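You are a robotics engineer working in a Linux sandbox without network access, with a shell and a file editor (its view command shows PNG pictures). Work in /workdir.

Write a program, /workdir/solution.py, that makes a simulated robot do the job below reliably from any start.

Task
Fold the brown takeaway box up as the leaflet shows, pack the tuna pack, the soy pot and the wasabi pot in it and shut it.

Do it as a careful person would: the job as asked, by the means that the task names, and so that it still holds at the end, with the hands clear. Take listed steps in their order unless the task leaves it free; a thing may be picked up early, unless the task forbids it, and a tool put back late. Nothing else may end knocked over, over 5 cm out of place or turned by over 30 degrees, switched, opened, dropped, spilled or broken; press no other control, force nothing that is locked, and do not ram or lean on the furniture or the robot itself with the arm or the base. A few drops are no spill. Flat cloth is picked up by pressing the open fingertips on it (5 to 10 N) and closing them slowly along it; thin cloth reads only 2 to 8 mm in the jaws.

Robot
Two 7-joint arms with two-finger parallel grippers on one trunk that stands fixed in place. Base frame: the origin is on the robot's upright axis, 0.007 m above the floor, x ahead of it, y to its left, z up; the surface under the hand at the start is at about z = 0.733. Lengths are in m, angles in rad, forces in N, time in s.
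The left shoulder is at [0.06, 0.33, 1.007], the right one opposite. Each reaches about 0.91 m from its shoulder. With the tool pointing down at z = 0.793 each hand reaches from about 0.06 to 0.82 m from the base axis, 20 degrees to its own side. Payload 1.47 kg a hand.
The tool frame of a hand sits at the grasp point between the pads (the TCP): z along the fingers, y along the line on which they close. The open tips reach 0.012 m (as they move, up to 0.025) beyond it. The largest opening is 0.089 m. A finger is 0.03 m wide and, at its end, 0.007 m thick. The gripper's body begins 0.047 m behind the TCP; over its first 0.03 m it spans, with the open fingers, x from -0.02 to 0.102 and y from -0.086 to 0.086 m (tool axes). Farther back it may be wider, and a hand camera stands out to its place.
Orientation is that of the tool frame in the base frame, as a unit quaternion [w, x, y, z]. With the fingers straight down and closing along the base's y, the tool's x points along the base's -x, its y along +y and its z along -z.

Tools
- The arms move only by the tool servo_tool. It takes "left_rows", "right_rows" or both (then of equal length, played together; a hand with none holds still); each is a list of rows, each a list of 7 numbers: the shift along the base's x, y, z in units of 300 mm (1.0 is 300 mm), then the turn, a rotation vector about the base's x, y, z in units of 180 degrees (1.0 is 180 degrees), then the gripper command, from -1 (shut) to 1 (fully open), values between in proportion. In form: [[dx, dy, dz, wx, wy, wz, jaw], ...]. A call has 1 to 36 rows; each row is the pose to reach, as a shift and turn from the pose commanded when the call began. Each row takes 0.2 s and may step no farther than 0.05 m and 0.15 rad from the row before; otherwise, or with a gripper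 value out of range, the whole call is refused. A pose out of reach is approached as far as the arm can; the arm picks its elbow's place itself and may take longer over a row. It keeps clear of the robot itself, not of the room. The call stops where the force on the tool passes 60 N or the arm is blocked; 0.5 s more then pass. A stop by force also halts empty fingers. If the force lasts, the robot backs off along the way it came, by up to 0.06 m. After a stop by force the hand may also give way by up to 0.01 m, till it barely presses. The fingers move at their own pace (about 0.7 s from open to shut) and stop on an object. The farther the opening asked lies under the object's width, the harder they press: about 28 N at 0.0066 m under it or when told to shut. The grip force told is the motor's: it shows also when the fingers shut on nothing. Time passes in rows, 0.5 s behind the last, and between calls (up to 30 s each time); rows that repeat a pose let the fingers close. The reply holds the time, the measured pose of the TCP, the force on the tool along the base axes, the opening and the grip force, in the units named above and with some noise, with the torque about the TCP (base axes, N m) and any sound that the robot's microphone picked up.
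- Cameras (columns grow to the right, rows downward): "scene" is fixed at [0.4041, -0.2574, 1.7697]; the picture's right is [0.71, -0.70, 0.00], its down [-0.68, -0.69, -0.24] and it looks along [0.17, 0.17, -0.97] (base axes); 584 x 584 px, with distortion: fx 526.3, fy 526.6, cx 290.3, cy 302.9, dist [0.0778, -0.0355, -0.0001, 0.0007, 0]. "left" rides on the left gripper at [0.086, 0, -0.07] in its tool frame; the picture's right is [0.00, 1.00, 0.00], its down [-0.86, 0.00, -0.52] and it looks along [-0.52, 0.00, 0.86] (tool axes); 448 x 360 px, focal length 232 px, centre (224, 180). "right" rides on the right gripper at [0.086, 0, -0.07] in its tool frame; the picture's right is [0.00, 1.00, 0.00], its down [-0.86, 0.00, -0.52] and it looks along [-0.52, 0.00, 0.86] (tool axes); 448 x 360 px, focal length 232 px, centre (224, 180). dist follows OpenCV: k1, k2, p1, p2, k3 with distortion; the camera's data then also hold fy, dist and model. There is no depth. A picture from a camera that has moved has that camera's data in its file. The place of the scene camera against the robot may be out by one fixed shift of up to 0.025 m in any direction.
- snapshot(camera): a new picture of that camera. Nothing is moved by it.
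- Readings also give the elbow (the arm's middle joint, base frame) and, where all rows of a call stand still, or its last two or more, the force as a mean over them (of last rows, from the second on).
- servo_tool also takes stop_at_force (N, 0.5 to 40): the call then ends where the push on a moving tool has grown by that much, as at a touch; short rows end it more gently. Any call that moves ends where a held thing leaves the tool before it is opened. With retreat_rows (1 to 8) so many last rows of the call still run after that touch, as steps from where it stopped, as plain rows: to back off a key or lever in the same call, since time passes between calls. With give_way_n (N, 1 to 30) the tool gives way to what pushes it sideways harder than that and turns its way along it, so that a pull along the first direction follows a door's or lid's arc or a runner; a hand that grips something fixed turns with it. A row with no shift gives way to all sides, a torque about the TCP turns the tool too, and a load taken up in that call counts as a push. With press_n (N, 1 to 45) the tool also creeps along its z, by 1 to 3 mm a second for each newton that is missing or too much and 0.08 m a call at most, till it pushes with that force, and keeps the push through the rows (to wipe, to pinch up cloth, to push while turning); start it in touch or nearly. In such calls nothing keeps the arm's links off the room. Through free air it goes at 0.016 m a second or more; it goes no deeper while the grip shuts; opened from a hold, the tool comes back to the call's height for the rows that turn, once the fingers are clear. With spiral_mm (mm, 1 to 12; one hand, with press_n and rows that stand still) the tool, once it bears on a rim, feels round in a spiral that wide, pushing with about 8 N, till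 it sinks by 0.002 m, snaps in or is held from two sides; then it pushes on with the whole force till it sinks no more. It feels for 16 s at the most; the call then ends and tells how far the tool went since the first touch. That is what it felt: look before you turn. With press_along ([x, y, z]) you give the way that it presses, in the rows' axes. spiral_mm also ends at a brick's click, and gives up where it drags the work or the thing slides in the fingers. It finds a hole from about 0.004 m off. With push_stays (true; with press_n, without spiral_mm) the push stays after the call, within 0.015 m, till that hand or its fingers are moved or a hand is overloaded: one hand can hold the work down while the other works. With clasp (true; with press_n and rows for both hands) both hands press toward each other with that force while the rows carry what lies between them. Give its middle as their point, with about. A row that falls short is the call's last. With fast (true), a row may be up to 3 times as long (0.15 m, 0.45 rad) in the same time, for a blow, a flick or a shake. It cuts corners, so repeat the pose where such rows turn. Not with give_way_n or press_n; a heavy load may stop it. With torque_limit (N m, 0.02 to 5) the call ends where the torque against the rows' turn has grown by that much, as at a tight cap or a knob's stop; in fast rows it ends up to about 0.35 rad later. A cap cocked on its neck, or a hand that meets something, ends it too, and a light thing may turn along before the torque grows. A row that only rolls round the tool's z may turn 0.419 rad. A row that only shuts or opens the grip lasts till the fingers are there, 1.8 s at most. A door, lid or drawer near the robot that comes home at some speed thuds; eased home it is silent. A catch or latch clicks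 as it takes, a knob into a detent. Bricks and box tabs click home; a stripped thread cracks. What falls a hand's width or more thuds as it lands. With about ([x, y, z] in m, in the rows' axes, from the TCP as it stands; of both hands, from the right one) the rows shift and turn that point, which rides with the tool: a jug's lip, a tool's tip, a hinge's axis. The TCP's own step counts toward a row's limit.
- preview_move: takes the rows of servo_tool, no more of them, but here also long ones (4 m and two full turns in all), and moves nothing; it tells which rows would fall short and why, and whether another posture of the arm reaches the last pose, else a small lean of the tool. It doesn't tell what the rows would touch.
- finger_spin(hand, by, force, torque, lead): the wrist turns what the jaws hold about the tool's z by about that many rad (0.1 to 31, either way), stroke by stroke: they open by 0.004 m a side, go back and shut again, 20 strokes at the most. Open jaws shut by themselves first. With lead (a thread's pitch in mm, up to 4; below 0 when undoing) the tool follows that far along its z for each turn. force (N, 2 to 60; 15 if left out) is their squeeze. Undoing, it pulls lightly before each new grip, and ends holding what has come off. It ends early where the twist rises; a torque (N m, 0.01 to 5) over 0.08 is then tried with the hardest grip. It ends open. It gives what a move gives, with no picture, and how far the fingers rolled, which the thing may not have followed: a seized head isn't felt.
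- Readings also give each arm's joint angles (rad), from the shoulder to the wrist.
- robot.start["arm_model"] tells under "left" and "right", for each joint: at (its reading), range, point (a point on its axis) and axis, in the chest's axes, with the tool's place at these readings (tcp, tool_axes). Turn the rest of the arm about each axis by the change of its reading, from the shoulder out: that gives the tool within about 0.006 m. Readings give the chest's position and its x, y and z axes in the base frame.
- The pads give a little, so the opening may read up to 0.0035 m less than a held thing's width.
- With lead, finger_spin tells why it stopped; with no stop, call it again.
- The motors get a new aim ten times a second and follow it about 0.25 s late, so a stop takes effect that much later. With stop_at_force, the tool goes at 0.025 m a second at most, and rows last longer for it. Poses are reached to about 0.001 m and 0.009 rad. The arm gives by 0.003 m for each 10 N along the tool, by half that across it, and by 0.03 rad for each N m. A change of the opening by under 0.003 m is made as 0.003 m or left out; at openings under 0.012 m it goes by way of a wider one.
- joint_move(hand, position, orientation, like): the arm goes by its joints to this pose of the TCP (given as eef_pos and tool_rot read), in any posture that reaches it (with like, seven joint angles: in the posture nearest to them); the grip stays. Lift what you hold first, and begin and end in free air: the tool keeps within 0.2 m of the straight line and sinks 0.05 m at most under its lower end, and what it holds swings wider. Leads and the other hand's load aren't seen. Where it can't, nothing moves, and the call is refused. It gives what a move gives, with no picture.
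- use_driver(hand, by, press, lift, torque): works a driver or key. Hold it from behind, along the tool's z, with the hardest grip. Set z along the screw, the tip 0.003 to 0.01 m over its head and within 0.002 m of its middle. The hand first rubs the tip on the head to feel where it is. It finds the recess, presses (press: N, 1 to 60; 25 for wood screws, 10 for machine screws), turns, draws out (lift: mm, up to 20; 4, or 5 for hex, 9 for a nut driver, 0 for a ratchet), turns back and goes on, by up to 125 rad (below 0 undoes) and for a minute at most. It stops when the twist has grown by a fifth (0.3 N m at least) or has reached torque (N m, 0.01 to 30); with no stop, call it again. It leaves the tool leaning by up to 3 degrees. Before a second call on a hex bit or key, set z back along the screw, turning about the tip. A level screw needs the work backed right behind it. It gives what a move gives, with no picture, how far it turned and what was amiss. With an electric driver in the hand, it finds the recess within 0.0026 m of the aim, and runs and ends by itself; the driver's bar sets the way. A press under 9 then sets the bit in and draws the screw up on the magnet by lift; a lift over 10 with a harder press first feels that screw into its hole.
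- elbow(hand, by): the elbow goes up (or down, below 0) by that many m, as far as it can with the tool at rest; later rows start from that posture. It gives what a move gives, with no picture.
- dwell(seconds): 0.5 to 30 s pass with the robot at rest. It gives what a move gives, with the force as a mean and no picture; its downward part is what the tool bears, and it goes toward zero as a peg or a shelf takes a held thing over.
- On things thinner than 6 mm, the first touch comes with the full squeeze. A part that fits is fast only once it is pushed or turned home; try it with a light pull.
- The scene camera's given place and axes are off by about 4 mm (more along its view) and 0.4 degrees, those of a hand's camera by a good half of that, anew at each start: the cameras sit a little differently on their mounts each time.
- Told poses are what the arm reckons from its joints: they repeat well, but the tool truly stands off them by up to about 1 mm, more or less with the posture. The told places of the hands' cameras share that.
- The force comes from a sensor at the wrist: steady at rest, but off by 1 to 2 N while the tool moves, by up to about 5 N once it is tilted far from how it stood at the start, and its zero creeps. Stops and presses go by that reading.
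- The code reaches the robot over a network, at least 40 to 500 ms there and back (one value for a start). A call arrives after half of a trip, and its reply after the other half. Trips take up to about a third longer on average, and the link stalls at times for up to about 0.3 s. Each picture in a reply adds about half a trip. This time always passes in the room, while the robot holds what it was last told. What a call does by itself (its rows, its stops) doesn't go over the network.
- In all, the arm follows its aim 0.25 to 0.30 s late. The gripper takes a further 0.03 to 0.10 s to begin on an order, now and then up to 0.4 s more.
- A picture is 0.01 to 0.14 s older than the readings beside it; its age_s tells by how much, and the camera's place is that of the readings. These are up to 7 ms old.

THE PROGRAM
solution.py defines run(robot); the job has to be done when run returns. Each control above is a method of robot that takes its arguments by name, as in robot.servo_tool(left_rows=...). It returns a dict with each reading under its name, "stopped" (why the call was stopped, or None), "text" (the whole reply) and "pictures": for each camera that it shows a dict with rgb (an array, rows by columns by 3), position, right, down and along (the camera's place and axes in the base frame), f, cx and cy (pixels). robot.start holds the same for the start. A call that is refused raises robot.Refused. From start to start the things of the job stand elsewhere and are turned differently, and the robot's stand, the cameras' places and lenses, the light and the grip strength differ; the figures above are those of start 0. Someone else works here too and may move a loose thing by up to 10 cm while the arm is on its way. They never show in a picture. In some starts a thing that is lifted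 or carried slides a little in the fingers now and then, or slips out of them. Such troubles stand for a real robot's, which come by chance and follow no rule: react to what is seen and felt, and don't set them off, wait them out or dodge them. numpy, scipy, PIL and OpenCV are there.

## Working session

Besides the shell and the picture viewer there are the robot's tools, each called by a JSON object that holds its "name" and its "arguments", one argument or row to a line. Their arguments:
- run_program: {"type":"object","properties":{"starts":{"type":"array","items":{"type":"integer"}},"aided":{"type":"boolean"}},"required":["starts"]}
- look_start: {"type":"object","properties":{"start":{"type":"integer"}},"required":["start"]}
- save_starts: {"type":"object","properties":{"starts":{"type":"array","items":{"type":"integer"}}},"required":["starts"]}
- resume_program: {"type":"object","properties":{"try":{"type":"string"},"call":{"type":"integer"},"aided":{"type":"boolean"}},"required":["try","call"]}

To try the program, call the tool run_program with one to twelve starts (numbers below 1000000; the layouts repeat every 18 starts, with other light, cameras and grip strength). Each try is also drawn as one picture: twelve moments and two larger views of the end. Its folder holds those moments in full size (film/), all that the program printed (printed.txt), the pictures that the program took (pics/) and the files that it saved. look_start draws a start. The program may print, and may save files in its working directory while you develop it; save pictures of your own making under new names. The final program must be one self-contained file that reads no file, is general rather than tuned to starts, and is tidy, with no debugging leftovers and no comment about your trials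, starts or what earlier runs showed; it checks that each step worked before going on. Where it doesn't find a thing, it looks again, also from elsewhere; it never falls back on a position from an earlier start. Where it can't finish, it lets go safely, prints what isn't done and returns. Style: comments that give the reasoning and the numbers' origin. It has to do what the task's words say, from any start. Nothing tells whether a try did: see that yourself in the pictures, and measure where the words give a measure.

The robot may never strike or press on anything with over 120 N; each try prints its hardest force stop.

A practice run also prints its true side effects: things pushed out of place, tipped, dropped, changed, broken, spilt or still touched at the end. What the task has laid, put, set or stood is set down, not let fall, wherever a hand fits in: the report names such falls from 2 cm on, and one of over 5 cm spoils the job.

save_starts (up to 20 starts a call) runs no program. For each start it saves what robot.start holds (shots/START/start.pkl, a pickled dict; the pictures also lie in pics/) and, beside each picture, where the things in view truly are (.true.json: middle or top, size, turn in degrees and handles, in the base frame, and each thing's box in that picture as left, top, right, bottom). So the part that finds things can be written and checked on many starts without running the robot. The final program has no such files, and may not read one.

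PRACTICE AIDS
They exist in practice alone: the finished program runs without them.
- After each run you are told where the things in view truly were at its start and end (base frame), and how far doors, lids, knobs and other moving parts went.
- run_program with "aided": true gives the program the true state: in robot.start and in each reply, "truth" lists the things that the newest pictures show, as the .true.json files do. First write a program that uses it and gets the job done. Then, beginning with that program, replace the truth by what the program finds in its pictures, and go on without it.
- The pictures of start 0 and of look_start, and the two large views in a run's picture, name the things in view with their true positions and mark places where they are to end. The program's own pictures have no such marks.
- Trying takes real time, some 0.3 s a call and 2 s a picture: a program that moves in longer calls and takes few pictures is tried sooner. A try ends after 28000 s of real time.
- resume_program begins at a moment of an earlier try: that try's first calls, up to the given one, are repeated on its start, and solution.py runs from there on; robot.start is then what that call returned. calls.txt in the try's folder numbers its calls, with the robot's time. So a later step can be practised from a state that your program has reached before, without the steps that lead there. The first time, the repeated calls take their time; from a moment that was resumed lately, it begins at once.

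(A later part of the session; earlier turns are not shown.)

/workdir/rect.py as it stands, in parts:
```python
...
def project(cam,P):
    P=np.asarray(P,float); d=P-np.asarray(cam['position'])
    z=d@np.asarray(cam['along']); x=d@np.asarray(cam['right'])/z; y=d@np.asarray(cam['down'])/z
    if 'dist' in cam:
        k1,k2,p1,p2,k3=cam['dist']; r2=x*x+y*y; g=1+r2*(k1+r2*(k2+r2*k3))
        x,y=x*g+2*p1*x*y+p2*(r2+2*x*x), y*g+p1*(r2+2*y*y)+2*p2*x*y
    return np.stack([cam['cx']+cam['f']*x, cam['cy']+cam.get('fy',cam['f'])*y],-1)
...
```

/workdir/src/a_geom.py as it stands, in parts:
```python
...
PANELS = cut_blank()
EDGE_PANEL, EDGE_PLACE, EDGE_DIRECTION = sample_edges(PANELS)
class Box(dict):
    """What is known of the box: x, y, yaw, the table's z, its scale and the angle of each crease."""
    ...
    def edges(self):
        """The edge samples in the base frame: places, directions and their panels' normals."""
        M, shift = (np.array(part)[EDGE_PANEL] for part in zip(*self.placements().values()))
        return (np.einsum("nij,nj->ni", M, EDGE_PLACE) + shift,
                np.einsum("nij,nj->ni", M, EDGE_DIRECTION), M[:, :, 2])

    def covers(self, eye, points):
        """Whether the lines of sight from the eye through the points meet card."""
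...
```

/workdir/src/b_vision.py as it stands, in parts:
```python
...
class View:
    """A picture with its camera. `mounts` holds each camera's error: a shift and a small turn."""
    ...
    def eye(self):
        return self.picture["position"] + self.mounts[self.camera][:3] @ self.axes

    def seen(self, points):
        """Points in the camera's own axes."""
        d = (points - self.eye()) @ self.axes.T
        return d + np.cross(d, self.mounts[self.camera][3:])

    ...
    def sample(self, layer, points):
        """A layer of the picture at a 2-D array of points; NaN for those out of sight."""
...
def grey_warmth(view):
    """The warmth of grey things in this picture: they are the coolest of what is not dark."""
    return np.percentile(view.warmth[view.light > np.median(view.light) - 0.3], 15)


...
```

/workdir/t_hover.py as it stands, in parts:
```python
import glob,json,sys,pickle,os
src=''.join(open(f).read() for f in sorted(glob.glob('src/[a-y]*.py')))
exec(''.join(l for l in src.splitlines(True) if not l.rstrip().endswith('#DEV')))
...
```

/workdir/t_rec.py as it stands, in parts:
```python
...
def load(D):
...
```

{"name": "run_program", "arguments": {
  "starts": [4041,4038,4042],
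  "aided": true
}}

```text
start 4041: the program ran to its end; ended at 147 s after 85 calls; force stops 0; side effects: none; picture: runs/092_start4041/film.png
truly, at the start (base frame, m): brown takeaway box middle [0.513, -0.206, 0.75], turned 149.0 degrees; tuna pack middle [0.718, 0.115, 0.763], turned 69.0 degrees; brown takeaway box inside top [0.512, -0.208, 0.751], turned 149.0 degrees; soy pot middle [0.654, 0.14, 0.764], turned 69.0 degrees; wasabi pot middle [0.589, 0.166, 0.764], turned 69.0 degrees; brown takeaway box right back ear middle [0.356, -0.248, 0.75], turned to 0.1 degrees (shut 90.0, open 0.0); brown takeaway box right side middle [0.417, -0.148, 0.75], turned to 0.0 degrees (shut 90.0, open 0.0); brown takeaway box back wall middle [0.452, -0.307, 0.75], turned to 0.0 degrees (shut 90.0, open 0.0); grinder nut middle [0.571, 0.386, 0.914], turned -91.0 degrees; worn burr middle [0.494, 0.512, 0.762], turned -91.0 degrees; grinder head middle [0.571, 0.386, 0.884], turned -91.0 degrees; spares dish middle [0.494, 0.512, 0.754], turned -91.0 degrees; brown takeaway box right lid wing middle [0.305, -0.353, 0.75], turned to 0.0 degrees (shut 90.0, open 0.0); brown takeaway box right front ear middle [0.477, -0.048, 0.75], turned to -0.0 degrees (shut 90.0, open 0.0); brown takeaway box lid middle [0.394, -0.403, 0.75], turned to -0.0 degrees (shut 90.0, open 0.0); brown takeaway box front wall middle [0.573, -0.106, 0.75], turned to 0.1 degrees (shut 90.0, open 0.0)
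truly, at the end (base frame, m): brown takeaway box middle [0.492, -0.21, 0.75], turned -180.0 degrees; tuna pack middle [0.718, 0.115, 0.763], turned 69.0 degrees; brown takeaway box inside top [0.492, -0.212, 0.751], turned -180.0 degrees; soy pot middle [0.654, 0.14, 0.764], turned 69.0 degrees; wasabi pot middle [0.589, 0.166, 0.764], turned 69.0 degrees; brown takeaway box front wall middle [0.492, -0.093, 0.75], turned to 0.0 degrees (shut 90.0, open 0.0); brown takeaway box wall top middle [0.492, -0.064, 0.75], turned to 0.0 degrees (shut 90.0, open 0.0); brown takeaway box right side middle [0.405, -0.21, 0.775], turned to 89.4 degrees (shut 90.0, open 0.0); brown takeaway box right front ear middle [0.391, -0.097, 0.775], turned to -29.9 degrees (shut 90.0, open 0.0); brown takeaway box left back ear middle [0.604, -0.327, 0.75], turned to 0.1 degrees (shut 90.0, open 0.0); brown takeaway box inner wall middle [0.492, -0.036, 0.75], turned to 0.0 degrees (shut 90.0, open 0.0); brown takeaway box left lid wing middle [0.594, -0.443, 0.75], turned to 0.0 degrees (shut 90.0, open 0.0); brown takeaway box left front ear middle [0.604, -0.093, 0.75], turned to -0.0 degrees (shut 90.0, open 0.0); brown takeaway box back wall middle [0.492, -0.328, 0.75], turned to 0.0 degrees (shut 90.0, open 0.0); brown takeaway box left side middle [0.604, -0.21, 0.75], turned to 1.2 degrees (shut 90.0, open 0.0); brown takeaway box lid middle [0.492, -0.44, 0.75], turned to -0.0 degrees (shut 90.0, open 0.0)
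truly, parts that move: brown takeaway box right back ear turns from 90 (shut) to 0 (open) degrees: 0.1 at the start, -58.5 to 0.6 on the way, -29.9 at the end; brown takeaway box right side turns from 90 (shut) to 0 (open) degrees: 0 at the start, 0 to 154.8 on the way, 89.4 at the end; brown takeaway box back wall turns from 90 (shut) to 0 (open) degrees: 0 at the start, 0 to 13.4 on the way, 0 at the end; brown takeaway box right lid wing turns from 90 (shut) to 0 (open) degrees: 0 at the start, 0 to 1.4 on the way, 1.4 at the end; brown takeaway box right front ear turns from 90 (shut) to 0 (open) degrees: -0 at the start, -58.6 to 0.8 on the way, -29.9 at the end; brown takeaway box lid turns from 90 (shut) to 0 (open) degrees: -0 at the start, -0 to -0 on the way, -0 at the end; brown takeaway box front wall turns from 90 (shut) to 0 (open) degrees: 0.1 at the start, 0 to 3.2 on the way, 0 at the end; brown takeaway box left back ear turns from 90 (shut) to 0 (open) degrees: 0.1 at the start, -0 to 0.1 on the way, 0.1 at the end
The box is folded, packed and shut.

start 4038: the program ran to its end; ended at 142 s after 81 calls; force stops 0; side effects: none; picture: runs/092_start4038/film.png
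truly, at the start (base frame, m): brown takeaway box middle [0.517, -0.226, 0.734], turned -176.0 degrees; tuna pack middle [0.454, 0.145, 0.747], turned -59.0 degrees; brown takeaway box inside top [0.517, -0.228, 0.735], turned -176.0 degrees; soy pot middle [0.517, 0.183, 0.747], turned -59.0 degrees; wasabi pot middle [0.583, 0.222, 0.747], turned -59.0 degrees; grinder nut middle [0.543, 0.395, 0.896], turned -93.0 degrees; grinder head middle [0.543, 0.395, 0.866], turned -93.0 degrees; order tray middle [0.517, 0.183, 0.736], turned -59.0 degrees; grinder barrel middle [0.543, 0.395, 0.803], turned -93.0 degrees; brown takeaway box right side middle [0.405, -0.234, 0.734], turned to 0.0 degrees (shut 90.0, open 0.0); brown takeaway box right front ear middle [0.397, -0.117, 0.734], turned to -0.0 degrees (shut 90.0, open 0.0); brown takeaway box front wall middle [0.509, -0.109, 0.734], turned to 0.1 degrees (shut 90.0, open 0.0); brown takeaway box right back ear middle [0.414, -0.351, 0.734], turned to 0.1 degrees (shut 90.0, open 0.0); brown takeaway box wall top middle [0.507, -0.081, 0.734], turned to 0.0 degrees (shut 90.0, open 0.0); brown takeaway box inner wall middle [0.504, -0.052, 0.734], turned to 0.0 degrees (shut 90.0, open 0.0); grinder foot middle [0.543, 0.395, 0.815], turned -93.0 degrees
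truly, at the end (base frame, m): brown takeaway box middle [0.5, -0.184, 0.734], turned -179.0 degrees; tuna pack middle [0.454, 0.145, 0.747], turned -59.0 degrees; brown takeaway box inside top [0.5, -0.186, 0.735], turned -179.0 degrees; soy pot middle [0.517, 0.183, 0.747], turned -59.0 degrees; wasabi pot middle [0.583, 0.222, 0.747], turned -59.0 degrees; brown takeaway box front wall middle [0.497, -0.067, 0.734], turned to 0.2 degrees (shut 90.0, open 0.0); brown takeaway box right side middle [0.412, -0.185, 0.76], turned to 87.9 degrees (shut 90.0, open 0.0); brown takeaway box wall top middle [0.497, -0.038, 0.734], turned to -0.0 degrees (shut 90.0, open 0.0); brown takeaway box right front ear middle [0.399, -0.071, 0.759], turned to -23.2 degrees (shut 90.0, open 0.0); brown takeaway box left back ear middle [0.614, -0.298, 0.734], turned to 0.1 degrees (shut 90.0, open 0.0); brown takeaway box inner wall middle [0.496, -0.009, 0.734], turned to -0.0 degrees (shut 90.0, open 0.0); brown takeaway box left lid wing middle [0.606, -0.415, 0.734], turned to 0.1 degrees (shut 90.0, open 0.0); brown takeaway box left front ear middle [0.609, -0.064, 0.734], turned to -0.0 degrees (shut 90.0, open 0.0); brown takeaway box back wall middle [0.502, -0.301, 0.734], turned to -0.0 degrees (shut 90.0, open 0.0); brown takeaway box left side middle [0.612, -0.182, 0.734], turned to 1.1 degrees (shut 90.0, open 0.0); brown takeaway box lid middle [0.504, -0.413, 0.734], turned to 0.0 degrees (shut 90.0, open 0.0)
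truly, parts that move: brown takeaway box right side turns from 90 (shut) to 0 (open) degrees: 0 at the start, 0 to 151.7 on the way, 87.9 at the end; brown takeaway box right front ear turns from 90 (shut) to 0 (open) degrees: -0 at the start, -47.3 to 0.1 on the way, -23.2 at the end; brown takeaway box front wall turns from 90 (shut) to 0 (open) degrees: 0.1 at the start, -0 to 3.2 on the way, 0.2 at the end; brown takeaway box right back ear turns from 90 (shut) to 0 (open) degrees: 0.1 at the start, -47.2 to 0.3 on the way, -23.1 at the end; brown takeaway box wall top turns from 90 (shut) to 0 (open) degrees: 0 at the start, 0 to 0 on the way, -0 at the end; brown takeaway box inner wall turns from 90 (shut) to 0 (open) degrees: 0 at the start, 0 to 0 on the way, -0 at the end; brown takeaway box back wall turns from 90 (shut) to 0 (open) degrees: 0 at the start, 0 to 13.6 on the way, -0 at the end; brown takeaway box left back ear turns from 90 (shut) to 0 (open) degrees: 0.1 at the start, -0 to 0.2 on the way, 0.1 at the end
The box is folded, packed and shut.

start 4042: the program ran to its end; ended at 210 s after 115 calls; force stops 0; side effects: none; picture: runs/092_start4042/film.png
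truly, at the start (base frame, m): brown takeaway box middle [0.492, -0.196, 0.746], turned -180.0 degrees; tuna pack middle [0.492, 0.07, 0.759], turned 14.0 degrees; brown takeaway box inside top [0.492, -0.198, 0.747], turned -180.0 degrees; soy pot middle [0.476, 0.136, 0.759], turned 14.0 degrees; wasabi pot middle [0.459, 0.204, 0.759], turned 14.0 degrees; grinder nut middle [0.461, 0.352, 0.902], turned -87.0 degrees; grinder head middle [0.461, 0.352, 0.873], turned -87.0 degrees; grinder barrel middle [0.461, 0.352, 0.812], turned -87.0 degrees; order tray middle [0.476, 0.136, 0.748], turned 14.0 degrees; grinder foot middle [0.461, 0.352, 0.824], turned -87.0 degrees; brown takeaway box right side middle [0.38, -0.196, 0.746], turned to 0.0 degrees (shut 90.0, open 0.0); brown takeaway box right back ear middle [0.381, -0.313, 0.746], turned to 0.1 degrees (shut 90.0, open 0.0); brown takeaway box right front ear middle [0.38, -0.079, 0.746], turned to -0.0 degrees (shut 90.0, open 0.0); brown takeaway box back wall middle [0.493, -0.314, 0.746], turned to 0.0 degrees (shut 90.0, open 0.0); brown takeaway box inner wall middle [0.492, -0.022, 0.746], turned to 0.0 degrees (shut 90.0, open 0.0); brown takeaway box front wall middle [0.492, -0.079, 0.746], turned to 0.1 degrees (shut 90.0, open 0.0)
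truly, at the end (base frame, m): brown takeaway box middle [0.498, -0.228, 0.746], turned -179.0 degrees; brown takeaway box inside top [0.498, -0.229, 0.747], turned -179.0 degrees; brown takeaway box front wall middle [0.497, -0.11, 0.746], turned to 0.3 degrees (shut 90.0, open 0.0); brown takeaway box wall top middle [0.497, -0.082, 0.746], turned to -0.0 degrees (shut 90.0, open 0.0); brown takeaway box right side middle [0.412, -0.229, 0.771], turned to 91.5 degrees (shut 90.0, open 0.0); brown takeaway box right front ear middle [0.397, -0.115, 0.772], turned to -29.6 degrees (shut 90.0, open 0.0); brown takeaway box left back ear middle [0.611, -0.343, 0.746], turned to 0.0 degrees (shut 90.0, open 0.0); brown takeaway box inner wall middle [0.496, -0.053, 0.746], turned to -0.0 degrees (shut 90.0, open 0.0); brown takeaway box left lid wing middle [0.603, -0.459, 0.746], turned to 0.0 degrees (shut 90.0, open 0.0); brown takeaway box left front ear middle [0.609, -0.109, 0.746], turned to 0.0 degrees (shut 90.0, open 0.0); brown takeaway box left side middle [0.61, -0.227, 0.746], turned to 1.1 degrees (shut 90.0, open 0.0); brown takeaway box back wall middle [0.499, -0.345, 0.746], turned to 0.0 degrees (shut 90.0, open 0.0); brown takeaway box lid middle [0.501, -0.457, 0.746], turned to -0.0 degrees (shut 90.0, open 0.0); brown takeaway box right back ear middle [0.399, -0.342, 0.772], turned to -29.6 degrees (shut 90.0, open 0.0); brown takeaway box lid flap middle [0.502, -0.564, 0.746], turned to 0.0 degrees (shut 90.0, open 0.0); brown takeaway box right lid wing middle [0.399, -0.461, 0.746], turned to 1.4 degrees (shut 90.0, open 0.0)
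truly, parts that move: brown takeaway box right side turns from 90 (shut) to 0 (open) degrees: 0 at the start, 0 to 154.2 on the way, 91.5 at the end; brown takeaway box right back ear turns from 90 (shut) to 0 (open) degrees: 0.1 at the start, -57 to 0.3 on the way, -29.6 at the end; brown takeaway box right front ear turns from 90 (shut) to 0 (open) degrees: -0 at the start, -57 to 0.1 on the way, -29.6 at the end; brown takeaway box back wall turns from 90 (shut) to 0 (open) degrees: 0 at the start, -0.1 to 13.6 on the way, 0 at the end; brown takeaway box inner wall turns from 90 (shut) to 0 (open) degrees: 0 at the start, 0 to 0 on the way, -0 at the end; brown takeaway box front wall turns from 90 (shut) to 0 (open) degrees: 0.1 at the start, -0 to 3.2 on the way, 0.3 at the end; brown takeaway box wall top turns from 90 (shut) to 0 (open) degrees: 0 at the start, 0 to 0 on the way, -0 at the end; brown takeaway box left back ear turns from 90 (shut) to 0 (open) degrees: 0.1 at the start, -0 to 0.1 on the way, 0 at the end
Trouble: the near side did not come up
The box is folded, packed and shut.
```

```bash
cd /workdir && ./L fold_near_side . 230; cat > solution.py <<'E'
def run(robot):
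    r = robot.start
    print(r["text"])
    for c in ("left", "right", "scene"):
        r = robot.snapshot(camera=c)
E
```

```text
runs/092_start4038
== fold_near_side call 36 t 55
48 peel push L e(-3,-6,13) F(-6.8,1.1,23.3) R e(6,-1,3) F(12.1,0.6,-0.3) w81.9 box(-0.1,-2.5,0.2,-0.4) 
49 peel 15 R e(5,-1,4) F(10.7,-0.2,1.0) w81.9 box(-2.0,-2.5,20.1,-0.4,tilt 14) bac=4 fs=7 fro=2 ns=14
50 peel 30 R e(5,-1,4) F(9.8,-0.2,3.8) w81.9 box(-10.0,-2.5,41.0,-0.4,tilt 28) bac=8 fs=8 ns=28 nw=2
51 peel 44 R e(5,-1,6) F(9.2,-0.3,5.4) w81.9 box(-22.0,-2.4,57.0,-0.4,tilt 41) bac=14 fs=11 ns=41 nw=4
65  LOC (0.500,-0.186,0.3) box(-1.2,-0.8,0.2,-0.3) q0.66 ns:14/15
67 bend 80 L e(5,-3,17) F(1.7,-0.4,20.7) R e(-2,0,-0) F(-4.4,-0.4,0.3) w40.5 box(2.8,0.2,0.2,0.7) bac=0 fs=1 fro=0 ns=74 nw=1
70 bend peak L e(5,-3,17) F(1.7,-0.2,20.9) R e(-1,0,-0) F(-3.6,1.4,-1.9) w40.5 box(2.8,0.2,0.2,0.7) ns=85
71 bend rest box(2.8,0.2,0.2,0.7) ns=46
73 bend 80 L e(5,-3,17) F(1.6,-0.2,20.7) R e(-1,-0,-0) F(-2.6,-0.2,-2.6) box(2.8,0.2,0.2,0.7) ns=83
76 bend peak L e(5,-3,17) F(1.9,-0.3,20.5) R e(4,1,6) F(-1.1,0.9,10.6) box(2.8,0.2,0.2,0.7) nbe=-47 nfe=-47 ns=151
77 bend rest box(2.8,0.2,0.2,0.7) nbe=-23 nfe=-23 ns=88
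81  LOC (0.500,-0.183,1.0) box(0.2,-0.9,0.2,0.0) q0.77 ns:89/88 nfe:-25/-23 nbe:-23/-23
    shows near side left -45.0
    shows near side right 1.0
    shows near side scene -90.0
== fold_far_side call 81 t 141
runs/092_start4041
== fold_near_side call 40 t 60
52 peel push L e(-3,-6,14) F(-5.5,0.0,20.7) R e(6,-1,2) F(12.2,0.9,-0.2) w82.6 box(-0.5,-0.5,0.2,0.2) 
53 peel 15 R e(5,-0,2) F(10.2,0.6,1.3) w82.6 box(-2.5,-0.5,20.1,0.2,tilt 14) bac=4 fs=7 fro=2 ns=13
54 peel 30 R e(6,0,3) F(10.1,0.3,3.7) w82.9 box(-10.5,-0.5,40.0,0.2,tilt 28) bac=8 fs=8 ns=28
55 peel 44 R e(5,0,4) F(9.6,0.4,5.9) w82.9 box(-21.5,0.4,57.0,0.2,tilt 41) bac=13 fs=11 ns=41
69  LOC (0.493,-0.211,-0.4) box(-0.5,-0.5,0.2,0.4) q0.66 ns:13/15
71 bend 80 L e(3,-5,17) F(1.3,-1.9,19.6) R e(-2,0,-1) F(-4.4,0.9,-0.4) w40.6 box(-0.5,-0.5,0.2,0.4) bac=0 fs=1 ns=75
74 bend peak L e(3,-5,17) F(1.4,-1.8,19.6) R e(-3,0,-2) F(-3.9,0.9,-2.0) w40.6 box(-0.5,-0.5,0.2,0.4) ns=88
75 bend rest box(-0.5,-0.5,0.2,0.4) ns=48
77 bend 80 L e(3,-5,17) F(1.2,-1.7,19.7) R e(-1,-0,-0) F(-2.9,0.0,-2.1) box(-0.5,-0.5,0.2,0.4) ns=86
80 bend peak L e(3,-4,17) F(1.3,-1.8,19.6) R e(2,0,3) F(-1.9,-1.9,6.9) box(-0.5,-0.5,0.2,0.4) fro=-0 nbe=-57 nfe=-57 ns=154
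81 bend rest box(-0.5,-0.5,0.2,0.4) nbe=-30 nfe=-30 ns=90
85  LOC (0.492,-0.210,-0.0) box(-0.3,0.3,0.2,0.0) q0.77 ns:90/89 nfe:-31/-30 nbe:-30/-30
    shows near side left -43.0
    shows near side right -34.0
    shows near side scene -90.0
== fold_far_side call 85 t 146
runs/092_start4042
== fold_near_side call 34 t 54
46 peel push L e(-2,-6,15) F(-5.9,1.0,21.1) R e(6,-0,3) F(12.0,-0.2,0.1) w82.4 box(-0.3,-2.4,0.3,-0.0) 
47 peel 15 R e(5,-0,3) F(10.9,-0.8,1.3) w82.4 box(-3.3,-2.4,20.3,-0.0,tilt 14) bac=4 fs=7 fro=2 ns=14
48 peel 30 R e(5,-0,4) F(10.2,0.0,3.7) w82.4 box(-10.2,-2.4,41.2,-0.0,tilt 28) bac=8 ns=28
49 peel 44 R e(5,-0,5) F(8.7,0.0,5.3) w82.4 box(-22.2,-2.4,57.2,-0.0,tilt 41) bac=14 fs=10 ns=41
63  LOC (0.499,-0.231,-0.1) box(-0.5,-1.5,0.3,0.1) q0.66 ns:14/15
65 bend 80 L e(5,-4,18) F(-0.5,0.5,21.5) R e(-2,-0,-0) F(-4.2,-0.5,-1.2) w40.4 box(1.5,-1.5,0.3,0.1) bac=0 fs=1 ns=74
68 bend peak L e(5,-4,18) F(-0.3,0.4,21.4) R e(-1,-0,0) F(-4.1,-1.3,2.1) w40.4 box(1.5,-1.5,0.3,0.1) ns=86
69 bend rest box(1.5,-1.5,0.3,0.1) ns=47
71 bend 80 L e(5,-4,18) F(-0.3,0.3,21.6) R e(-1,-0,-1) F(-3.0,-0.1,-0.8) box(1.5,-1.5,0.3,0.1) ns=82
74 bend peak L e(6,-3,18) F(0.4,-0.2,21.3) R e(4,1,4) F(0.3,-0.5,11.1) box(2.5,-0.5,0.3,0.1) fro=0 nbe=-47 nfe=-47 ns=151
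75 bend rest box(2.5,-1.5,0.3,0.1) nbe=-23 nfe=-23 ns=88
79  LOC (0.499,-0.228,0.3) box(-0.6,-1.3,0.3,-0.3) q0.70 ns:89/88 nfe:-25/-23 nbe:-24/-23
    shows near side left -45.0
    shows near side right 34.0
79 TROUBLE the near side did not come up L e(0,0,-1) F(-0.1,-0.1,0.1) w49.6 R e(0,0,-1) F(0.1,-0.4,0.1) box(-0.6,-1.3,0.3,-0.3) 
90  LOC (0.498,-0.228,0.3) box(-0.5,-1.4,0.3,-0.3) q0.62
99  LOC (0.501,-0.229,0.2) box(-0.8,-1.9,0.3,-0.2) q0.49
101 bend 80 L e(5,-4,18) F(0.5,-1.7,19.8) R e(-0,-1,-0) F(-0.1,0.1,-0.3) w39.6 box(-0.8,-1.9,0.3,-0.2) 
104 bend peak L e(5,-4,18) F(0.6,-1.7,19.7) R e(0,-1,-0) F(-0.2,-0.1,-0.2) w40.0 box(-0.8,-1.9,0.3,-0.2) ns=91
105 bend rest box(-0.8,-0.9,0.3,-0.2) ns=88
107 bend 80 L e(5,-4,18) F(0.6,-1.6,19.8) R e(-0,-1,0) F(-0.3,0.1,0.1) box(-0.8,-0.9,0.3,-0.2) 
110 bend peak L e(5,-4,18) F(0.7,-1.6,19.6) R e(1,-2,2) F(-3.1,-2.5,8.7) box(-0.8,-0.9,0.3,-0.2) nbe=-57 nfe=-57 ns=154
111 bend rest box(-0.8,-0.9,0.3,-0.2) nbe=-30 nfe=-30 ns=92
115  LOC (0.499,-0.226,0.6) box(-0.6,-1.7,0.3,0.4) q0.72 ns:92/92 nfe:-31/-30 nbe:-29/-30
    shows near side left -47.0
    shows near side right -38.0
    shows near side scene -90.0
== fold_far_side call 115 t 209
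```

{"name": "resume_program", "arguments": {
  "try": "091_start4041",
  "call": 76
}}

```text
start 4041: the program ran to its end; ended at 134 s after 3 calls; force stops 1, the hardest at 63 N; side effects: takeaway is still touched; takeaway right side is still touched; picture: runs/093_start4041/film.png
truly, at the start (base frame, m): brown takeaway box middle [0.513, -0.206, 0.75], turned 149.0 degrees; tuna pack middle [0.718, 0.115, 0.763], turned 69.0 degrees; brown takeaway box inside top [0.512, -0.208, 0.751], turned 149.0 degrees; soy pot middle [0.654, 0.14, 0.764], turned 69.0 degrees; wasabi pot middle [0.589, 0.166, 0.764], turned 69.0 degrees; brown takeaway box right back ear middle [0.356, -0.248, 0.75], turned to 0.1 degrees (shut 90.0, open 0.0); brown takeaway box right side middle [0.417, -0.148, 0.75], turned to 0.0 degrees (shut 90.0, open 0.0); brown takeaway box back wall middle [0.452, -0.307, 0.75], turned to 0.0 degrees (shut 90.0, open 0.0); grinder nut middle [0.571, 0.386, 0.914], turned -91.0 degrees; worn burr middle [0.494, 0.512, 0.762], turned -91.0 degrees; grinder head middle [0.571, 0.386, 0.884], turned -91.0 degrees; spares dish middle [0.494, 0.512, 0.754], turned -91.0 degrees; brown takeaway box right lid wing middle [0.305, -0.353, 0.75], turned to 0.0 degrees (shut 90.0, open 0.0); brown takeaway box right front ear middle [0.477, -0.048, 0.75], turned to -0.0 degrees (shut 90.0, open 0.0); brown takeaway box lid middle [0.394, -0.403, 0.75], turned to -0.0 degrees (shut 90.0, open 0.0); brown takeaway box front wall middle [0.573, -0.106, 0.75], turned to 0.1 degrees (shut 90.0, open 0.0)
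truly, at the end (base frame, m): brown takeaway box middle [0.5, -0.212, 0.75], turned -180.0 degrees; tuna pack middle [0.718, 0.115, 0.763], turned 69.0 degrees; brown takeaway box inside top [0.5, -0.214, 0.751], turned -180.0 degrees; soy pot middle [0.654, 0.14, 0.764], turned 69.0 degrees; wasabi pot middle [0.589, 0.166, 0.764], turned 69.0 degrees; brown takeaway box right side middle [0.434, -0.212, 0.766], turned to 142.3 degrees (shut 90.0, open 0.0); brown takeaway box left side middle [0.612, -0.212, 0.75], turned to 1.2 degrees (shut 90.0, open 0.0); brown takeaway box right back ear middle [0.429, -0.327, 0.772], turned to -17.7 degrees (shut 90.0, open 0.0); brown takeaway box front wall middle [0.5, -0.095, 0.75], turned to 0.1 degrees (shut 90.0, open 0.0); brown takeaway box back wall middle [0.5, -0.329, 0.75], turned to 0.0 degrees (shut 90.0, open 0.0); brown takeaway box right front ear middle [0.428, -0.096, 0.772], turned to -17.7 degrees (shut 90.0, open 0.0); brown takeaway box left front ear middle [0.612, -0.094, 0.75], turned to -0.0 degrees (shut 90.0, open 0.0); brown takeaway box left back ear middle [0.612, -0.329, 0.751], turned to 1.1 degrees (shut 90.0, open 0.0); brown takeaway box wall top middle [0.5, -0.066, 0.75], turned to 0.1 degrees (shut 90.0, open 0.0); brown takeaway box inner wall middle [0.5, -0.037, 0.75], turned to 0.0 degrees (shut 90.0, open 0.0); brown takeaway box right lid wing middle [0.398, -0.445, 0.75], turned to 1.4 degrees (shut 90.0, open 0.0)
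truly, parts that move: brown takeaway box right back ear turns from 90 (shut) to 0 (open) degrees: 0.1 at the start, -17.8 to 0.7 on the way, -17.7 at the end; brown takeaway box right side turns from 90 (shut) to 0 (open) degrees: 0 at the start, 0 to 142.6 on the way, 142.3 at the end; brown takeaway box back wall turns from 90 (shut) to 0 (open) degrees: 0 at the start, 0 to 13.5 on the way, 0 at the end; brown takeaway box right lid wing turns from 90 (shut) to 0 (open) degrees: 0 at the start, 0 to 1.4 on the way, 1.4 at the end; brown takeaway box right front ear turns from 90 (shut) to 0 (open) degrees: -0 at the start, -17.7 to 1.1 on the way, -17.7 at the end; brown takeaway box lid turns from 90 (shut) to 0 (open) degrees: -0 at the start, -0 to -0 on the way, 0 at the end; brown takeaway box front wall turns from 90 (shut) to 0 (open) degrees: 0.1 at the start, 0 to 3.2 on the way, 0.1 at the end; brown takeaway box left back ear turns from 90 (shut) to 0 (open) degrees: 0.1 at the start, -0 to 1.4 on the way, 1.1 at the end
t: 133.2
left_eef_pos: [0.537, -0.2084, 0.779]
left_tool_rot: [-0.275, -0.647, 0.652, -0.286]
left_ft_force: [1.0, 0.1, 2.7]
left_mean force: [3.26, -2.84, 19.79]
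left_ft_torque: [0.07, -0.04, 0.01]
left_opening: 0.0
left_finger_force: 23.0
left_joint angles: [0.059, 1.159, 0.881, 1.609, -0.211, 0.19, -1.023]
left_elbow: [0.3392, 0.2731, 1.0941]
right_eef_pos: [0.4324, -0.2307, 0.7958]
right_tool_rot: [0.092, -0.7, 0.701, -0.096]
right_ft_force: [-2.4, 0.7, 7.0]
right_mean force: [-34.68, -8.28, 49.24]
right_ft_torque: [0.07, 0.03, 0.06]
right_opening: 0.0
right_finger_force: 0.1
right_joint angles: [-0.745, -0.04, 0.998, 2.761, -0.264, 0.152, 2.084]
right_elbow: [0.102, -0.309, 1.301]
left joints allow a turn about the tool's z of: [2.618, -4.887]
right joints allow a turn about the tool's z of: [2.094, -5.236]
chest position: [-0.0003, 0.0002, 1.0071]
chest axes: [[1.0, 0.0, 0.0002], [0.0, 1.0, -0.0001], [-0.0002, 0.0001, 1.0]]
stops so far: 1, the hardest at 63 N
stopped in row 11 (right hand): the force on the tool passed its limit at 63 N (the readings are from after the stop); the commanded pose is now the measured one
```

```bash
cd /workdir && python3 - <<'E'
import pickle
for s,a,b in (("4041",75,82),("4042",69,76),("4038",71,78)):
    print(s)
    for n,r,ang in pickle.load(open(f"runs/092_start{s}/trace.pkl","rb")):
        if a<=n<=b: print(n,r['t'],r['right_eef_pos'],r['right_joint angles'],r['right_ft_force'],ang.get('near side'),ang.get('near back ear'))
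E
ls runs/092_start4042/*.pkl runs/093_start4041/pics runs/093_start4041/film; cat > solution.py <<'E'
def run(robot):
    r = robot.start
    print({k: r[k] for k in r if k.startswith("right_")})
E
```

```text
4041
75 124.3 [0.3745, -0.2304, 0.8486] [-0.284, -0.532, 0.771, 2.892, 0.569, 0.464, 1.545] [0.4, 0.0, -0.3] 47.9 0.6
76 126.5 [0.3298, -0.23, 0.7858] [-0.072, -0.328, 0.688, 3.072, 0.456, 0.12, 1.742] [0.3, -0.1, 0.0] 47.9 0.6
77 131.4 [0.384, -0.2308, 0.8103] [-0.236, -0.272, 0.663, 2.909, 0.26, 0.216, 1.759] [-2.6, -0.1, -2.1] 85.5 0.6
78 134.3 [0.4284, -0.231, 0.7922] [-0.674, -0.026, 0.916, 2.765, -0.319, 0.148, 2.129] [-11.6, -3.5, 16.1] 148.5 -31.7
79 137.1 [0.4303, -0.231, 0.7891] [-0.7, 0.005, 0.911, 2.754, -0.461, 0.138, 2.234] [-4.0, -1.6, 8.9] 154.8 -58.5
80 140.0 [0.4298, -0.2311, 0.7898] [-0.698, -0.002, 0.913, 2.759, -0.44, 0.134, 2.222] [-1.6, -2.0, 6.9] 153.9 -57.0
81 143.0 [0.3685, -0.2299, 0.8421] [-0.133, -0.482, 0.606, 2.929, 0.4, 0.405, 1.677] [0.2, -0.2, -0.2] 89.5 -29.9
82 146.2 [0.5727, -0.3726, 0.893] [-0.443, 0.244, 0.384, 1.977, -0.108, 0.942, 1.571] [0.0, -0.1, -0.3] 89.4 -29.9
4042
69 120.1 [0.3796, -0.25, 0.8449] [-0.154, -0.457, 0.532, 2.92, 0.353, 0.393, 1.621] [-0.1, -0.1, 0.0] 47.1 0.3
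70 122.0 [0.335, -0.2504, 0.7816] [-0.086, -0.291, 0.604, 3.082, 0.442, 0.079, 1.651] [-0.1, 0.2, 0.0] 47.1 0.3
71 127.0 [0.389, -0.2507, 0.8056] [-0.3, -0.25, 0.668, 2.913, 0.309, 0.19, 1.648] [-3.1, 0.1, -0.8] 82.4 0.3
72 129.9 [0.4351, -0.2503, 0.7876] [-0.77, 0.017, 0.915, 2.758, -0.478, 0.12, 2.183] [-9.3, -2.2, 16.0] 148.2 -31.3
73 132.8 [0.4357, -0.2504, 0.7864] [-0.761, 0.031, 0.89, 2.754, -0.56, 0.113, 2.246] [-2.7, -0.6, 11.7] 151.1 -45.2
74 135.8 [0.4349, -0.2503, 0.7858] [-0.757, 0.031, 0.88, 2.756, -0.586, 0.105, 2.269] [0.2, -0.3, 11.1] 151.3 -47.0
75 138.9 [0.3729, -0.2501, 0.838] [-0.234, -0.482, 0.66, 2.936, 0.499, 0.389, 1.532] [-0.3, 0.1, -0.1] 88.3 -23.4
76 141.6 [0.5788, -0.3906, 0.8883] [-0.534, 0.281, 0.45, 1.953, -0.15, 0.937, 1.566] [0.0, -0.2, 0.1] 88.2 -23.4
4038
71 119.4 [0.3807, -0.2069, 0.8325] [-0.112, -0.349, 0.602, 2.876, 0.237, 0.33, 1.833] [0.1, -0.2, -0.5] 46.3 0.3
72 121.6 [0.3366, -0.2067, 0.7707] [-0.253, -0.192, 0.81, 3.03, 0.079, 0.019, 2.046] [0.4, -0.3, -0.5] 46.3 0.3
73 127.0 [0.3912, -0.2072, 0.7942] [-0.115, -0.12, 0.482, 2.861, -0.237, 0.148, 2.162] [-2.2, -0.5, -3.1] 82.6 0.3
74 129.9 [0.4355, -0.2063, 0.7779] [-0.208, 0.096, 0.438, 2.684, -0.726, 0.145, 2.491] [-7.2, -2.0, 12.3] 144.3 -20.3
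75 133.0 [0.4376, -0.2063, 0.7738] [-0.188, 0.119, 0.403, 2.67, -0.803, 0.134, 2.552] [-3.3, -0.8, 10.8] 151.7 -47.2
76 135.8 [0.4374, -0.2063, 0.774] [-0.183, 0.117, 0.396, 2.672, -0.817, 0.127, 2.564] [-0.7, 0.6, 10.1] 151.4 -47.2
77 138.9 [0.3745, -0.2072, 0.8266] [0.084, -0.319, 0.365, 2.908, 0.003, 0.293, 2.004] [0.4, -0.2, -0.6] 87.9 -23.1
78 141.5 [0.581, -0.3472, 0.8773] [-0.047, 0.271, 0.016, 1.967, -0.007, 0.908, 1.538] [0.4, -0.4, -0.6] 87.9 -23.1
runs/092_start4042/look022.pkl
runs/092_start4042/look034.pkl
runs/092_start4042/look063.pkl
runs/092_start4042/look079.pkl
runs/092_start4042/look090.pkl
runs/092_start4042/look099.pkl
runs/092_start4042/look115.pkl
runs/092_start4042/state_calibrate.pkl
runs/092_start4042/state_fold_far_side.pkl
runs/092_start4042/state_fold_near_side.pkl
runs/092_start4042/state_place_blank.pkl
runs/092_start4042/state_survey.pkl
runs/092_start4042/trace.pkl

runs/093_start4041/film:
00_0s.png
01_15s.png
02_27s.png
03_42s.png
04_52s.png
05_65s.png
06_82s.png
07_93s.png
08_104s.png
09_119s.png
10_133s.png
11_134s.png

runs/093_start4041/pics:
099_left.json
099_left.png
100_right.json
100_right.png
101_scene.json
101_scene.png
```

{"name": "resume_program", "arguments": {
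  "try": "091_start4041",
  "call": 75
}}

```text
start 4041: the program ran to its end; ended at 131 s after 0 calls; force stops 0; side effects: takeaway is still touched; takeaway right side is still touched; picture: runs/094_start4041/film.png
truly, at the start (base frame, m): brown takeaway box middle [0.513, -0.206, 0.75], turned 149.0 degrees; tuna pack middle [0.718, 0.115, 0.763], turned 69.0 degrees; brown takeaway box inside top [0.512, -0.208, 0.751], turned 149.0 degrees; soy pot middle [0.654, 0.14, 0.764], turned 69.0 degrees; wasabi pot middle [0.589, 0.166, 0.764], turned 69.0 degrees; brown takeaway box right back ear middle [0.356, -0.248, 0.75], turned to 0.1 degrees (shut 90.0, open 0.0); brown takeaway box right side middle [0.417, -0.148, 0.75], turned to 0.0 degrees (shut 90.0, open 0.0); brown takeaway box back wall middle [0.452, -0.307, 0.75], turned to 0.0 degrees (shut 90.0, open 0.0); grinder nut middle [0.571, 0.386, 0.914], turned -91.0 degrees; worn burr middle [0.494, 0.512, 0.762], turned -91.0 degrees; grinder head middle [0.571, 0.386, 0.884], turned -91.0 degrees; spares dish middle [0.494, 0.512, 0.754], turned -91.0 degrees; brown takeaway box right lid wing middle [0.305, -0.353, 0.75], turned to 0.0 degrees (shut 90.0, open 0.0); brown takeaway box right front ear middle [0.477, -0.048, 0.75], turned to -0.0 degrees (shut 90.0, open 0.0); brown takeaway box lid middle [0.394, -0.403, 0.75], turned to -0.0 degrees (shut 90.0, open 0.0); brown takeaway box front wall middle [0.573, -0.106, 0.75], turned to 0.1 degrees (shut 90.0, open 0.0)
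truly, at the end (base frame, m): brown takeaway box middle [0.494, -0.214, 0.75], turned 180.0 degrees; tuna pack middle [0.718, 0.115, 0.763], turned 69.0 degrees; brown takeaway box inside top [0.494, -0.215, 0.751], turned 180.0 degrees; soy pot middle [0.654, 0.14, 0.764], turned 69.0 degrees; wasabi pot middle [0.589, 0.166, 0.764], turned 69.0 degrees; brown takeaway box right side middle [0.406, -0.213, 0.775], turned to 86.1 degrees (shut 90.0, open 0.0); brown takeaway box left side middle [0.606, -0.214, 0.75], turned to 1.2 degrees (shut 90.0, open 0.0); brown takeaway box right back ear middle [0.406, -0.33, 0.775], turned to 0.7 degrees (shut 90.0, open 0.0); brown takeaway box front wall middle [0.494, -0.096, 0.75], turned to 0.8 degrees (shut 90.0, open 0.0); brown takeaway box back wall middle [0.494, -0.331, 0.75], turned to 0.0 degrees (shut 90.0, open 0.0); brown takeaway box right front ear middle [0.407, -0.096, 0.775], turned to 1.1 degrees (shut 90.0, open 0.0); brown takeaway box left back ear middle [0.606, -0.33, 0.751], turned to 1.2 degrees (shut 90.0, open 0.0); brown takeaway box wall top middle [0.494, -0.067, 0.751], turned to 0.0 degrees (shut 90.0, open 0.0); brown takeaway box inner wall middle [0.494, -0.039, 0.751], turned to 0.0 degrees (shut 90.0, open 0.0); brown takeaway box right lid wing middle [0.392, -0.446, 0.75], turned to 1.4 degrees (shut 90.0, open 0.0); brown takeaway box lid middle [0.494, -0.443, 0.75], turned to -0.0 degrees (shut 90.0, open 0.0)
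truly, parts that move: brown takeaway box right back ear turns from 90 (shut) to 0 (open) degrees: 0.1 at the start, 0.1 to 0.7 on the way, 0.7 at the end; brown takeaway box right side turns from 90 (shut) to 0 (open) degrees: 0 at the start, 0 to 88.7 on the way, 86.1 at the end; brown takeaway box back wall turns from 90 (shut) to 0 (open) degrees: 0 at the start, 0 to 13.5 on the way, 0 at the end; brown takeaway box right lid wing turns from 90 (shut) to 0 (open) degrees: 0 at the start, 0 to 1.4 on the way, 1.4 at the end; brown takeaway box right front ear turns from 90 (shut) to 0 (open) degrees: -0 at the start, -0 to 1.1 on the way, 1.1 at the end; brown takeaway box lid turns from 90 (shut) to 0 (open) degrees: -0 at the start, -0 to -0 on the way, -0 at the end; brown takeaway box front wall turns from 90 (shut) to 0 (open) degrees: 0.1 at the start, 0 to 3.2 on the way, 0.8 at the end; brown takeaway box left back ear turns from 90 (shut) to 0 (open) degrees: 0.1 at the start, -0 to 1.4 on the way, 1.2 at the end
{'right_eef_pos': [0.3863, -0.2325, 0.8103], 'right_tool_rot': [0.093, -0.699, 0.703, -0.093], 'right_ft_force': [-2.5, -0.3, -1.9], 'right_ft_torque': [0.02, 0.1, 0.0], 'right_opening': 0.0, 'right_finger_force': 22.0, 'right_joint angles': [-0.274, -0.271, 0.703, 2.904, 0.298, 0.216, 1.724], 'right_elbow': [0.0311, -0.2868, 1.3]}
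```

```bash
cd /workdir && cat > exp_sweep.py <<'E'
import numpy as np
CARD = 0.003
def P(a):
    a = np.radians(a); l = 0.038
    return np.array([-(l*np.cos(a) + CARD/2*np.sin(a)), 0, l*np.sin(a) + CARD/2*(1-np.cos(a))])
def run(robot):
    at = 80
    for angles in LEGS:
        rows = [list((P(a) - P(at)) / 0.3) + [0, 0, 0, -1] for a in angles]
        r = robot.servo_tool(right_rows=rows, left_rows=[[0]*6+[-1]]*len(rows)); at = angles[-1]
        print(at, r["right_eef_pos"], r["right_ft_force"], r["stopped"])
        if r["stopped"]: return
E
(cat exp_sweep.py; echo 'LEGS=[list(np.linspace(80,134,9))+[136,138,140,142,144],[146,148,150],[152,154,156],[156,156]]') > solution.py; grep -n "^CARD\|^WALL\|SIDE_X =\|, WALL" src/a_geom.py | head -5
python3 - <<'E'
import pickle,sys,glob,numpy as np,cv2
src=''.join(l for f in sorted(glob.glob('src/[a-y]*.py')) for l in open(f) if not l.rstrip().endswith('#DEV'))
exec(src)
ims=[]
for f in ('runs/092_start4042/look079.pkl','runs/092_start4038/look081.pkl','runs/092_start4041/look085.pkl'):
    b,cr,m,vs,T,g=pickle.load(open(f,'rb'))
    box=Box(b); v=View(vs[1][0],vs[1][1],m)
    places=Box(box,**{'near side':14}).edges()[0][EDGE_PANEL==list(PANELS).index('near side')]
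    places=0.7*places+0.3*places.mean(axis=0)
    ex=v.sample(v.warmth,places[None])[0]-grey_warmth(v)
    print(np.round(ex[::4],2), grey_warmth(v))
    im=cv2.resize(vs[1][1]['rgb'][:,:,::-1].copy(),None,fx=1.4,fy=1.4)
    px=v.pixels(places) if hasattr(v,'pixels') else v.project(places)
    for p,e,c in zip(px,ex,box.covers(v.eye(),places)):
        if np.isfinite(p).all(): cv2.circle(im,tuple(int(k*1.4) for k in p[:2]),1,(255,0,0) if c else (0,0,255) if e>0.25 else (0,255,0),-1)
    ims.append(im)
cv2.imwrite('v/fa.png',np.hstack(ims))
E
```

```text
106:CARD = 0.003
108:WALL, LID, WING_X, TUCK = 0.0512, 0.1728, 0.082, 0.042   # TUCK: depth of the wings and the flap
[0.77 0.72 0.72 0.43 0.46 0.44 0.43 0.4  0.42 0.4  0.4  0.5  0.7  0.77
 0.75 0.77 0.76 0.78 0.77 0.78 0.76 0.78 0.75] 0.0043155164Traceback (most recent call last):
  File "<stdin>", line 13, in <module>
AttributeError: 'View' object has no attribute 'project'
```

{"name": "resume_program", "arguments": {
  "try": "091_start4041",
  "call": 75
}}

```text
start 4041: the program ran to its end; ended at 138 s after 4 calls; force stops 0; side effects: takeaway is still touched; takeaway right side is still touched; picture: runs/095_start4041/film.png
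truly, at the start (base frame, m): brown takeaway box middle [0.513, -0.206, 0.75], turned 149.0 degrees; tuna pack middle [0.718, 0.115, 0.763], turned 69.0 degrees; brown takeaway box inside top [0.512, -0.208, 0.751], turned 149.0 degrees; soy pot middle [0.654, 0.14, 0.764], turned 69.0 degrees; wasabi pot middle [0.589, 0.166, 0.764], turned 69.0 degrees; brown takeaway box right back ear middle [0.356, -0.248, 0.75], turned to 0.1 degrees (shut 90.0, open 0.0); brown takeaway box right side middle [0.417, -0.148, 0.75], turned to 0.0 degrees (shut 90.0, open 0.0); brown takeaway box back wall middle [0.452, -0.307, 0.75], turned to 0.0 degrees (shut 90.0, open 0.0); grinder nut middle [0.571, 0.386, 0.914], turned -91.0 degrees; worn burr middle [0.494, 0.512, 0.762], turned -91.0 degrees; grinder head middle [0.571, 0.386, 0.884], turned -91.0 degrees; spares dish middle [0.494, 0.512, 0.754], turned -91.0 degrees; brown takeaway box right lid wing middle [0.305, -0.353, 0.75], turned to 0.0 degrees (shut 90.0, open 0.0); brown takeaway box right front ear middle [0.477, -0.048, 0.75], turned to -0.0 degrees (shut 90.0, open 0.0); brown takeaway box lid middle [0.394, -0.403, 0.75], turned to -0.0 degrees (shut 90.0, open 0.0); brown takeaway box front wall middle [0.573, -0.106, 0.75], turned to 0.1 degrees (shut 90.0, open 0.0)
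truly, at the end (base frame, m): brown takeaway box middle [0.494, -0.213, 0.75], turned 180.0 degrees; tuna pack middle [0.718, 0.115, 0.763], turned 69.0 degrees; brown takeaway box inside top [0.494, -0.215, 0.751], turned 180.0 degrees; soy pot middle [0.654, 0.14, 0.764], turned 69.0 degrees; wasabi pot middle [0.589, 0.166, 0.764], turned 69.0 degrees; brown takeaway box right side middle [0.43, -0.213, 0.763], turned to 148.6 degrees (shut 90.0, open 0.0); brown takeaway box left side middle [0.607, -0.214, 0.75], turned to 1.2 degrees (shut 90.0, open 0.0); brown takeaway box right back ear middle [0.421, -0.325, 0.777], turned to -35.0 degrees (shut 90.0, open 0.0); brown takeaway box front wall middle [0.494, -0.096, 0.75], turned to -0.0 degrees (shut 90.0, open 0.0); brown takeaway box back wall middle [0.494, -0.331, 0.75], turned to 0.0 degrees (shut 90.0, open 0.0); brown takeaway box right front ear middle [0.421, -0.101, 0.777], turned to -35.1 degrees (shut 90.0, open 0.0); brown takeaway box left back ear middle [0.606, -0.33, 0.751], turned to 1.1 degrees (shut 90.0, open 0.0); brown takeaway box wall top middle [0.494, -0.067, 0.75], turned to 0.0 degrees (shut 90.0, open 0.0); brown takeaway box inner wall middle [0.494, -0.039, 0.75], turned to 0.0 degrees (shut 90.0, open 0.0); brown takeaway box right lid wing middle [0.392, -0.446, 0.75], turned to 1.4 degrees (shut 90.0, open 0.0); brown takeaway box lid middle [0.494, -0.443, 0.75], turned to -0.0 degrees (shut 90.0, open 0.0)
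truly, parts that move: brown takeaway box right back ear turns from 90 (shut) to 0 (open) degrees: 0.1 at the start, -35 to 0.7 on the way, -35 at the end; brown takeaway box right side turns from 90 (shut) to 0 (open) degrees: 0 at the start, 0 to 148.6 on the way, 148.6 at the end; brown takeaway box back wall turns from 90 (shut) to 0 (open) degrees: 0 at the start, 0 to 0 on the way, 0 at the end; brown takeaway box right lid wing turns from 90 (shut) to 0 (open) degrees: 0 at the start, 0 to 1.4 on the way, 1.4 at the end; brown takeaway box right front ear turns from 90 (shut) to 0 (open) degrees: -0 at the start, -35.1 to 1.1 on the way, -35.1 at the end; brown takeaway box lid turns from 90 (shut) to 0 (open) degrees: -0 at the start, -0 to -0 on the way, -0 at the end; brown takeaway box front wall turns from 90 (shut) to 0 (open) degrees: 0.1 at the start, -0 to 0.8 on the way, -0 at the end; brown takeaway box left side turns from 90 (shut) to 0 (open) degrees: 1.2 at the start, 1.2 to 1.2 on the way, 1.2 at the end
144 [0.4246, -0.2323, 0.7983] [-5.8, -0.7, 6.1] None
150 [0.4269, -0.2324, 0.7954] [-6.5, -2.4, 9.0] None
156 [0.4293, -0.2324, 0.7924] [-9.8, -3.0, 15.0] None
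156 [0.4295, -0.2324, 0.7921] [-7.2, -2.2, 10.9] None
```

View /workdir/v/fa.png

```text
The path /workdir/v/fa.png does not exist. Please provide a valid path.
```

```bash
cd /workdir && grep -n "class View" -A 48 src/b_vision.py | grep -n "def " ; cat > fa.py <<'E'
import pickle,sys,glob,numpy as np,cv2
src=''.join(l for f in sorted(glob.glob('src/[a-y]*.py')) for l in open(f) if not l.rstrip().endswith('#DEV'))
exec(src)
ims=[]
for f in ('runs/092_start4042/look079.pkl','runs/092_start4038/look081.pkl','runs/092_start4041/look085.pkl'):
    b,cr,m,vs,T,g=pickle.load(open(f,'rb'))
    box=Box(b); v=View(vs[1][0],vs[1][1],m)
    places=Box(box,**{'near side':14}).edges()[0][EDGE_PANEL==list(PANELS).index('near side')]
    places=0.7*places+0.3*places.mean(axis=0)
    ex=v.sample(v.warmth,places[None])[0]-grey_warmth(v)
    front=pickle.load(open(f.rsplit('/',1)[0]+'/state_fold_far_side.pkl','rb'))[1]['front']
    eye=v.eye(); ends = eye + (places - eye) * (box["z"] - eye[2]) / np.minimum(places[:, 2:] - eye[2], -1e-6)
    on=ends[..., 0] > front[0] + front[1] * ends[..., 1] + 0.01
    print(front, ends[on].min(axis=0), ends[on].max(axis=0))
    im=cv2.resize(vs[1][1]['rgb'][:,:,::-1].copy(),None,fx=1.3,fy=1.3)
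    P=vs[1][1]; s=v.seen(places); px=np.c_[P['cx']+P['f']*s[:,0]/s[:,2],P['cy']+P['f']*s[:,1]/s[:,2]]
    for p,e,c in zip(px,ex,box.covers(v.eye(),places)|~on):
        if np.isfinite(p).all(): cv2.circle(im,tuple(int(k*1.3) for k in p[:2]),1,(255,0,0) if c else (0,0,255) if e>0.25 else (0,255,0),-1)
    ims.append(im)
cv2.imwrite('v/fa.png',np.hstack(ims))
E
python3 fa.py
```

```text
4:7-    def __init__(self, camera, picture, mounts):
12:15-    def eye(self):
15:18-    def seen(self, points):
20:23-    def pixel_size(self, points):
23:26-    def sample(self, layer, points):
37:40-def level_grid(middle, half, cell):
43:46-def outline_in(view, box):
(np.float64(0.2520000000000001), np.float64(-0.04999999999999971)) [ 0.35701687 -0.28884729  0.74416214] [ 0.40162537 -0.15086351  0.74416214]
(np.float64(0.29200000000000015), np.float64(0.060000000000000386)) [ 0.3580166  -0.24512164  0.73227465] [ 0.40324646 -0.10710696  0.73227465]
(np.float64(0.3320000000000002), np.float64(0.02000000000000035)) [ 0.35178408 -0.26918996  0.74833582] [ 0.39703915 -0.13112862  0.74833582]
```

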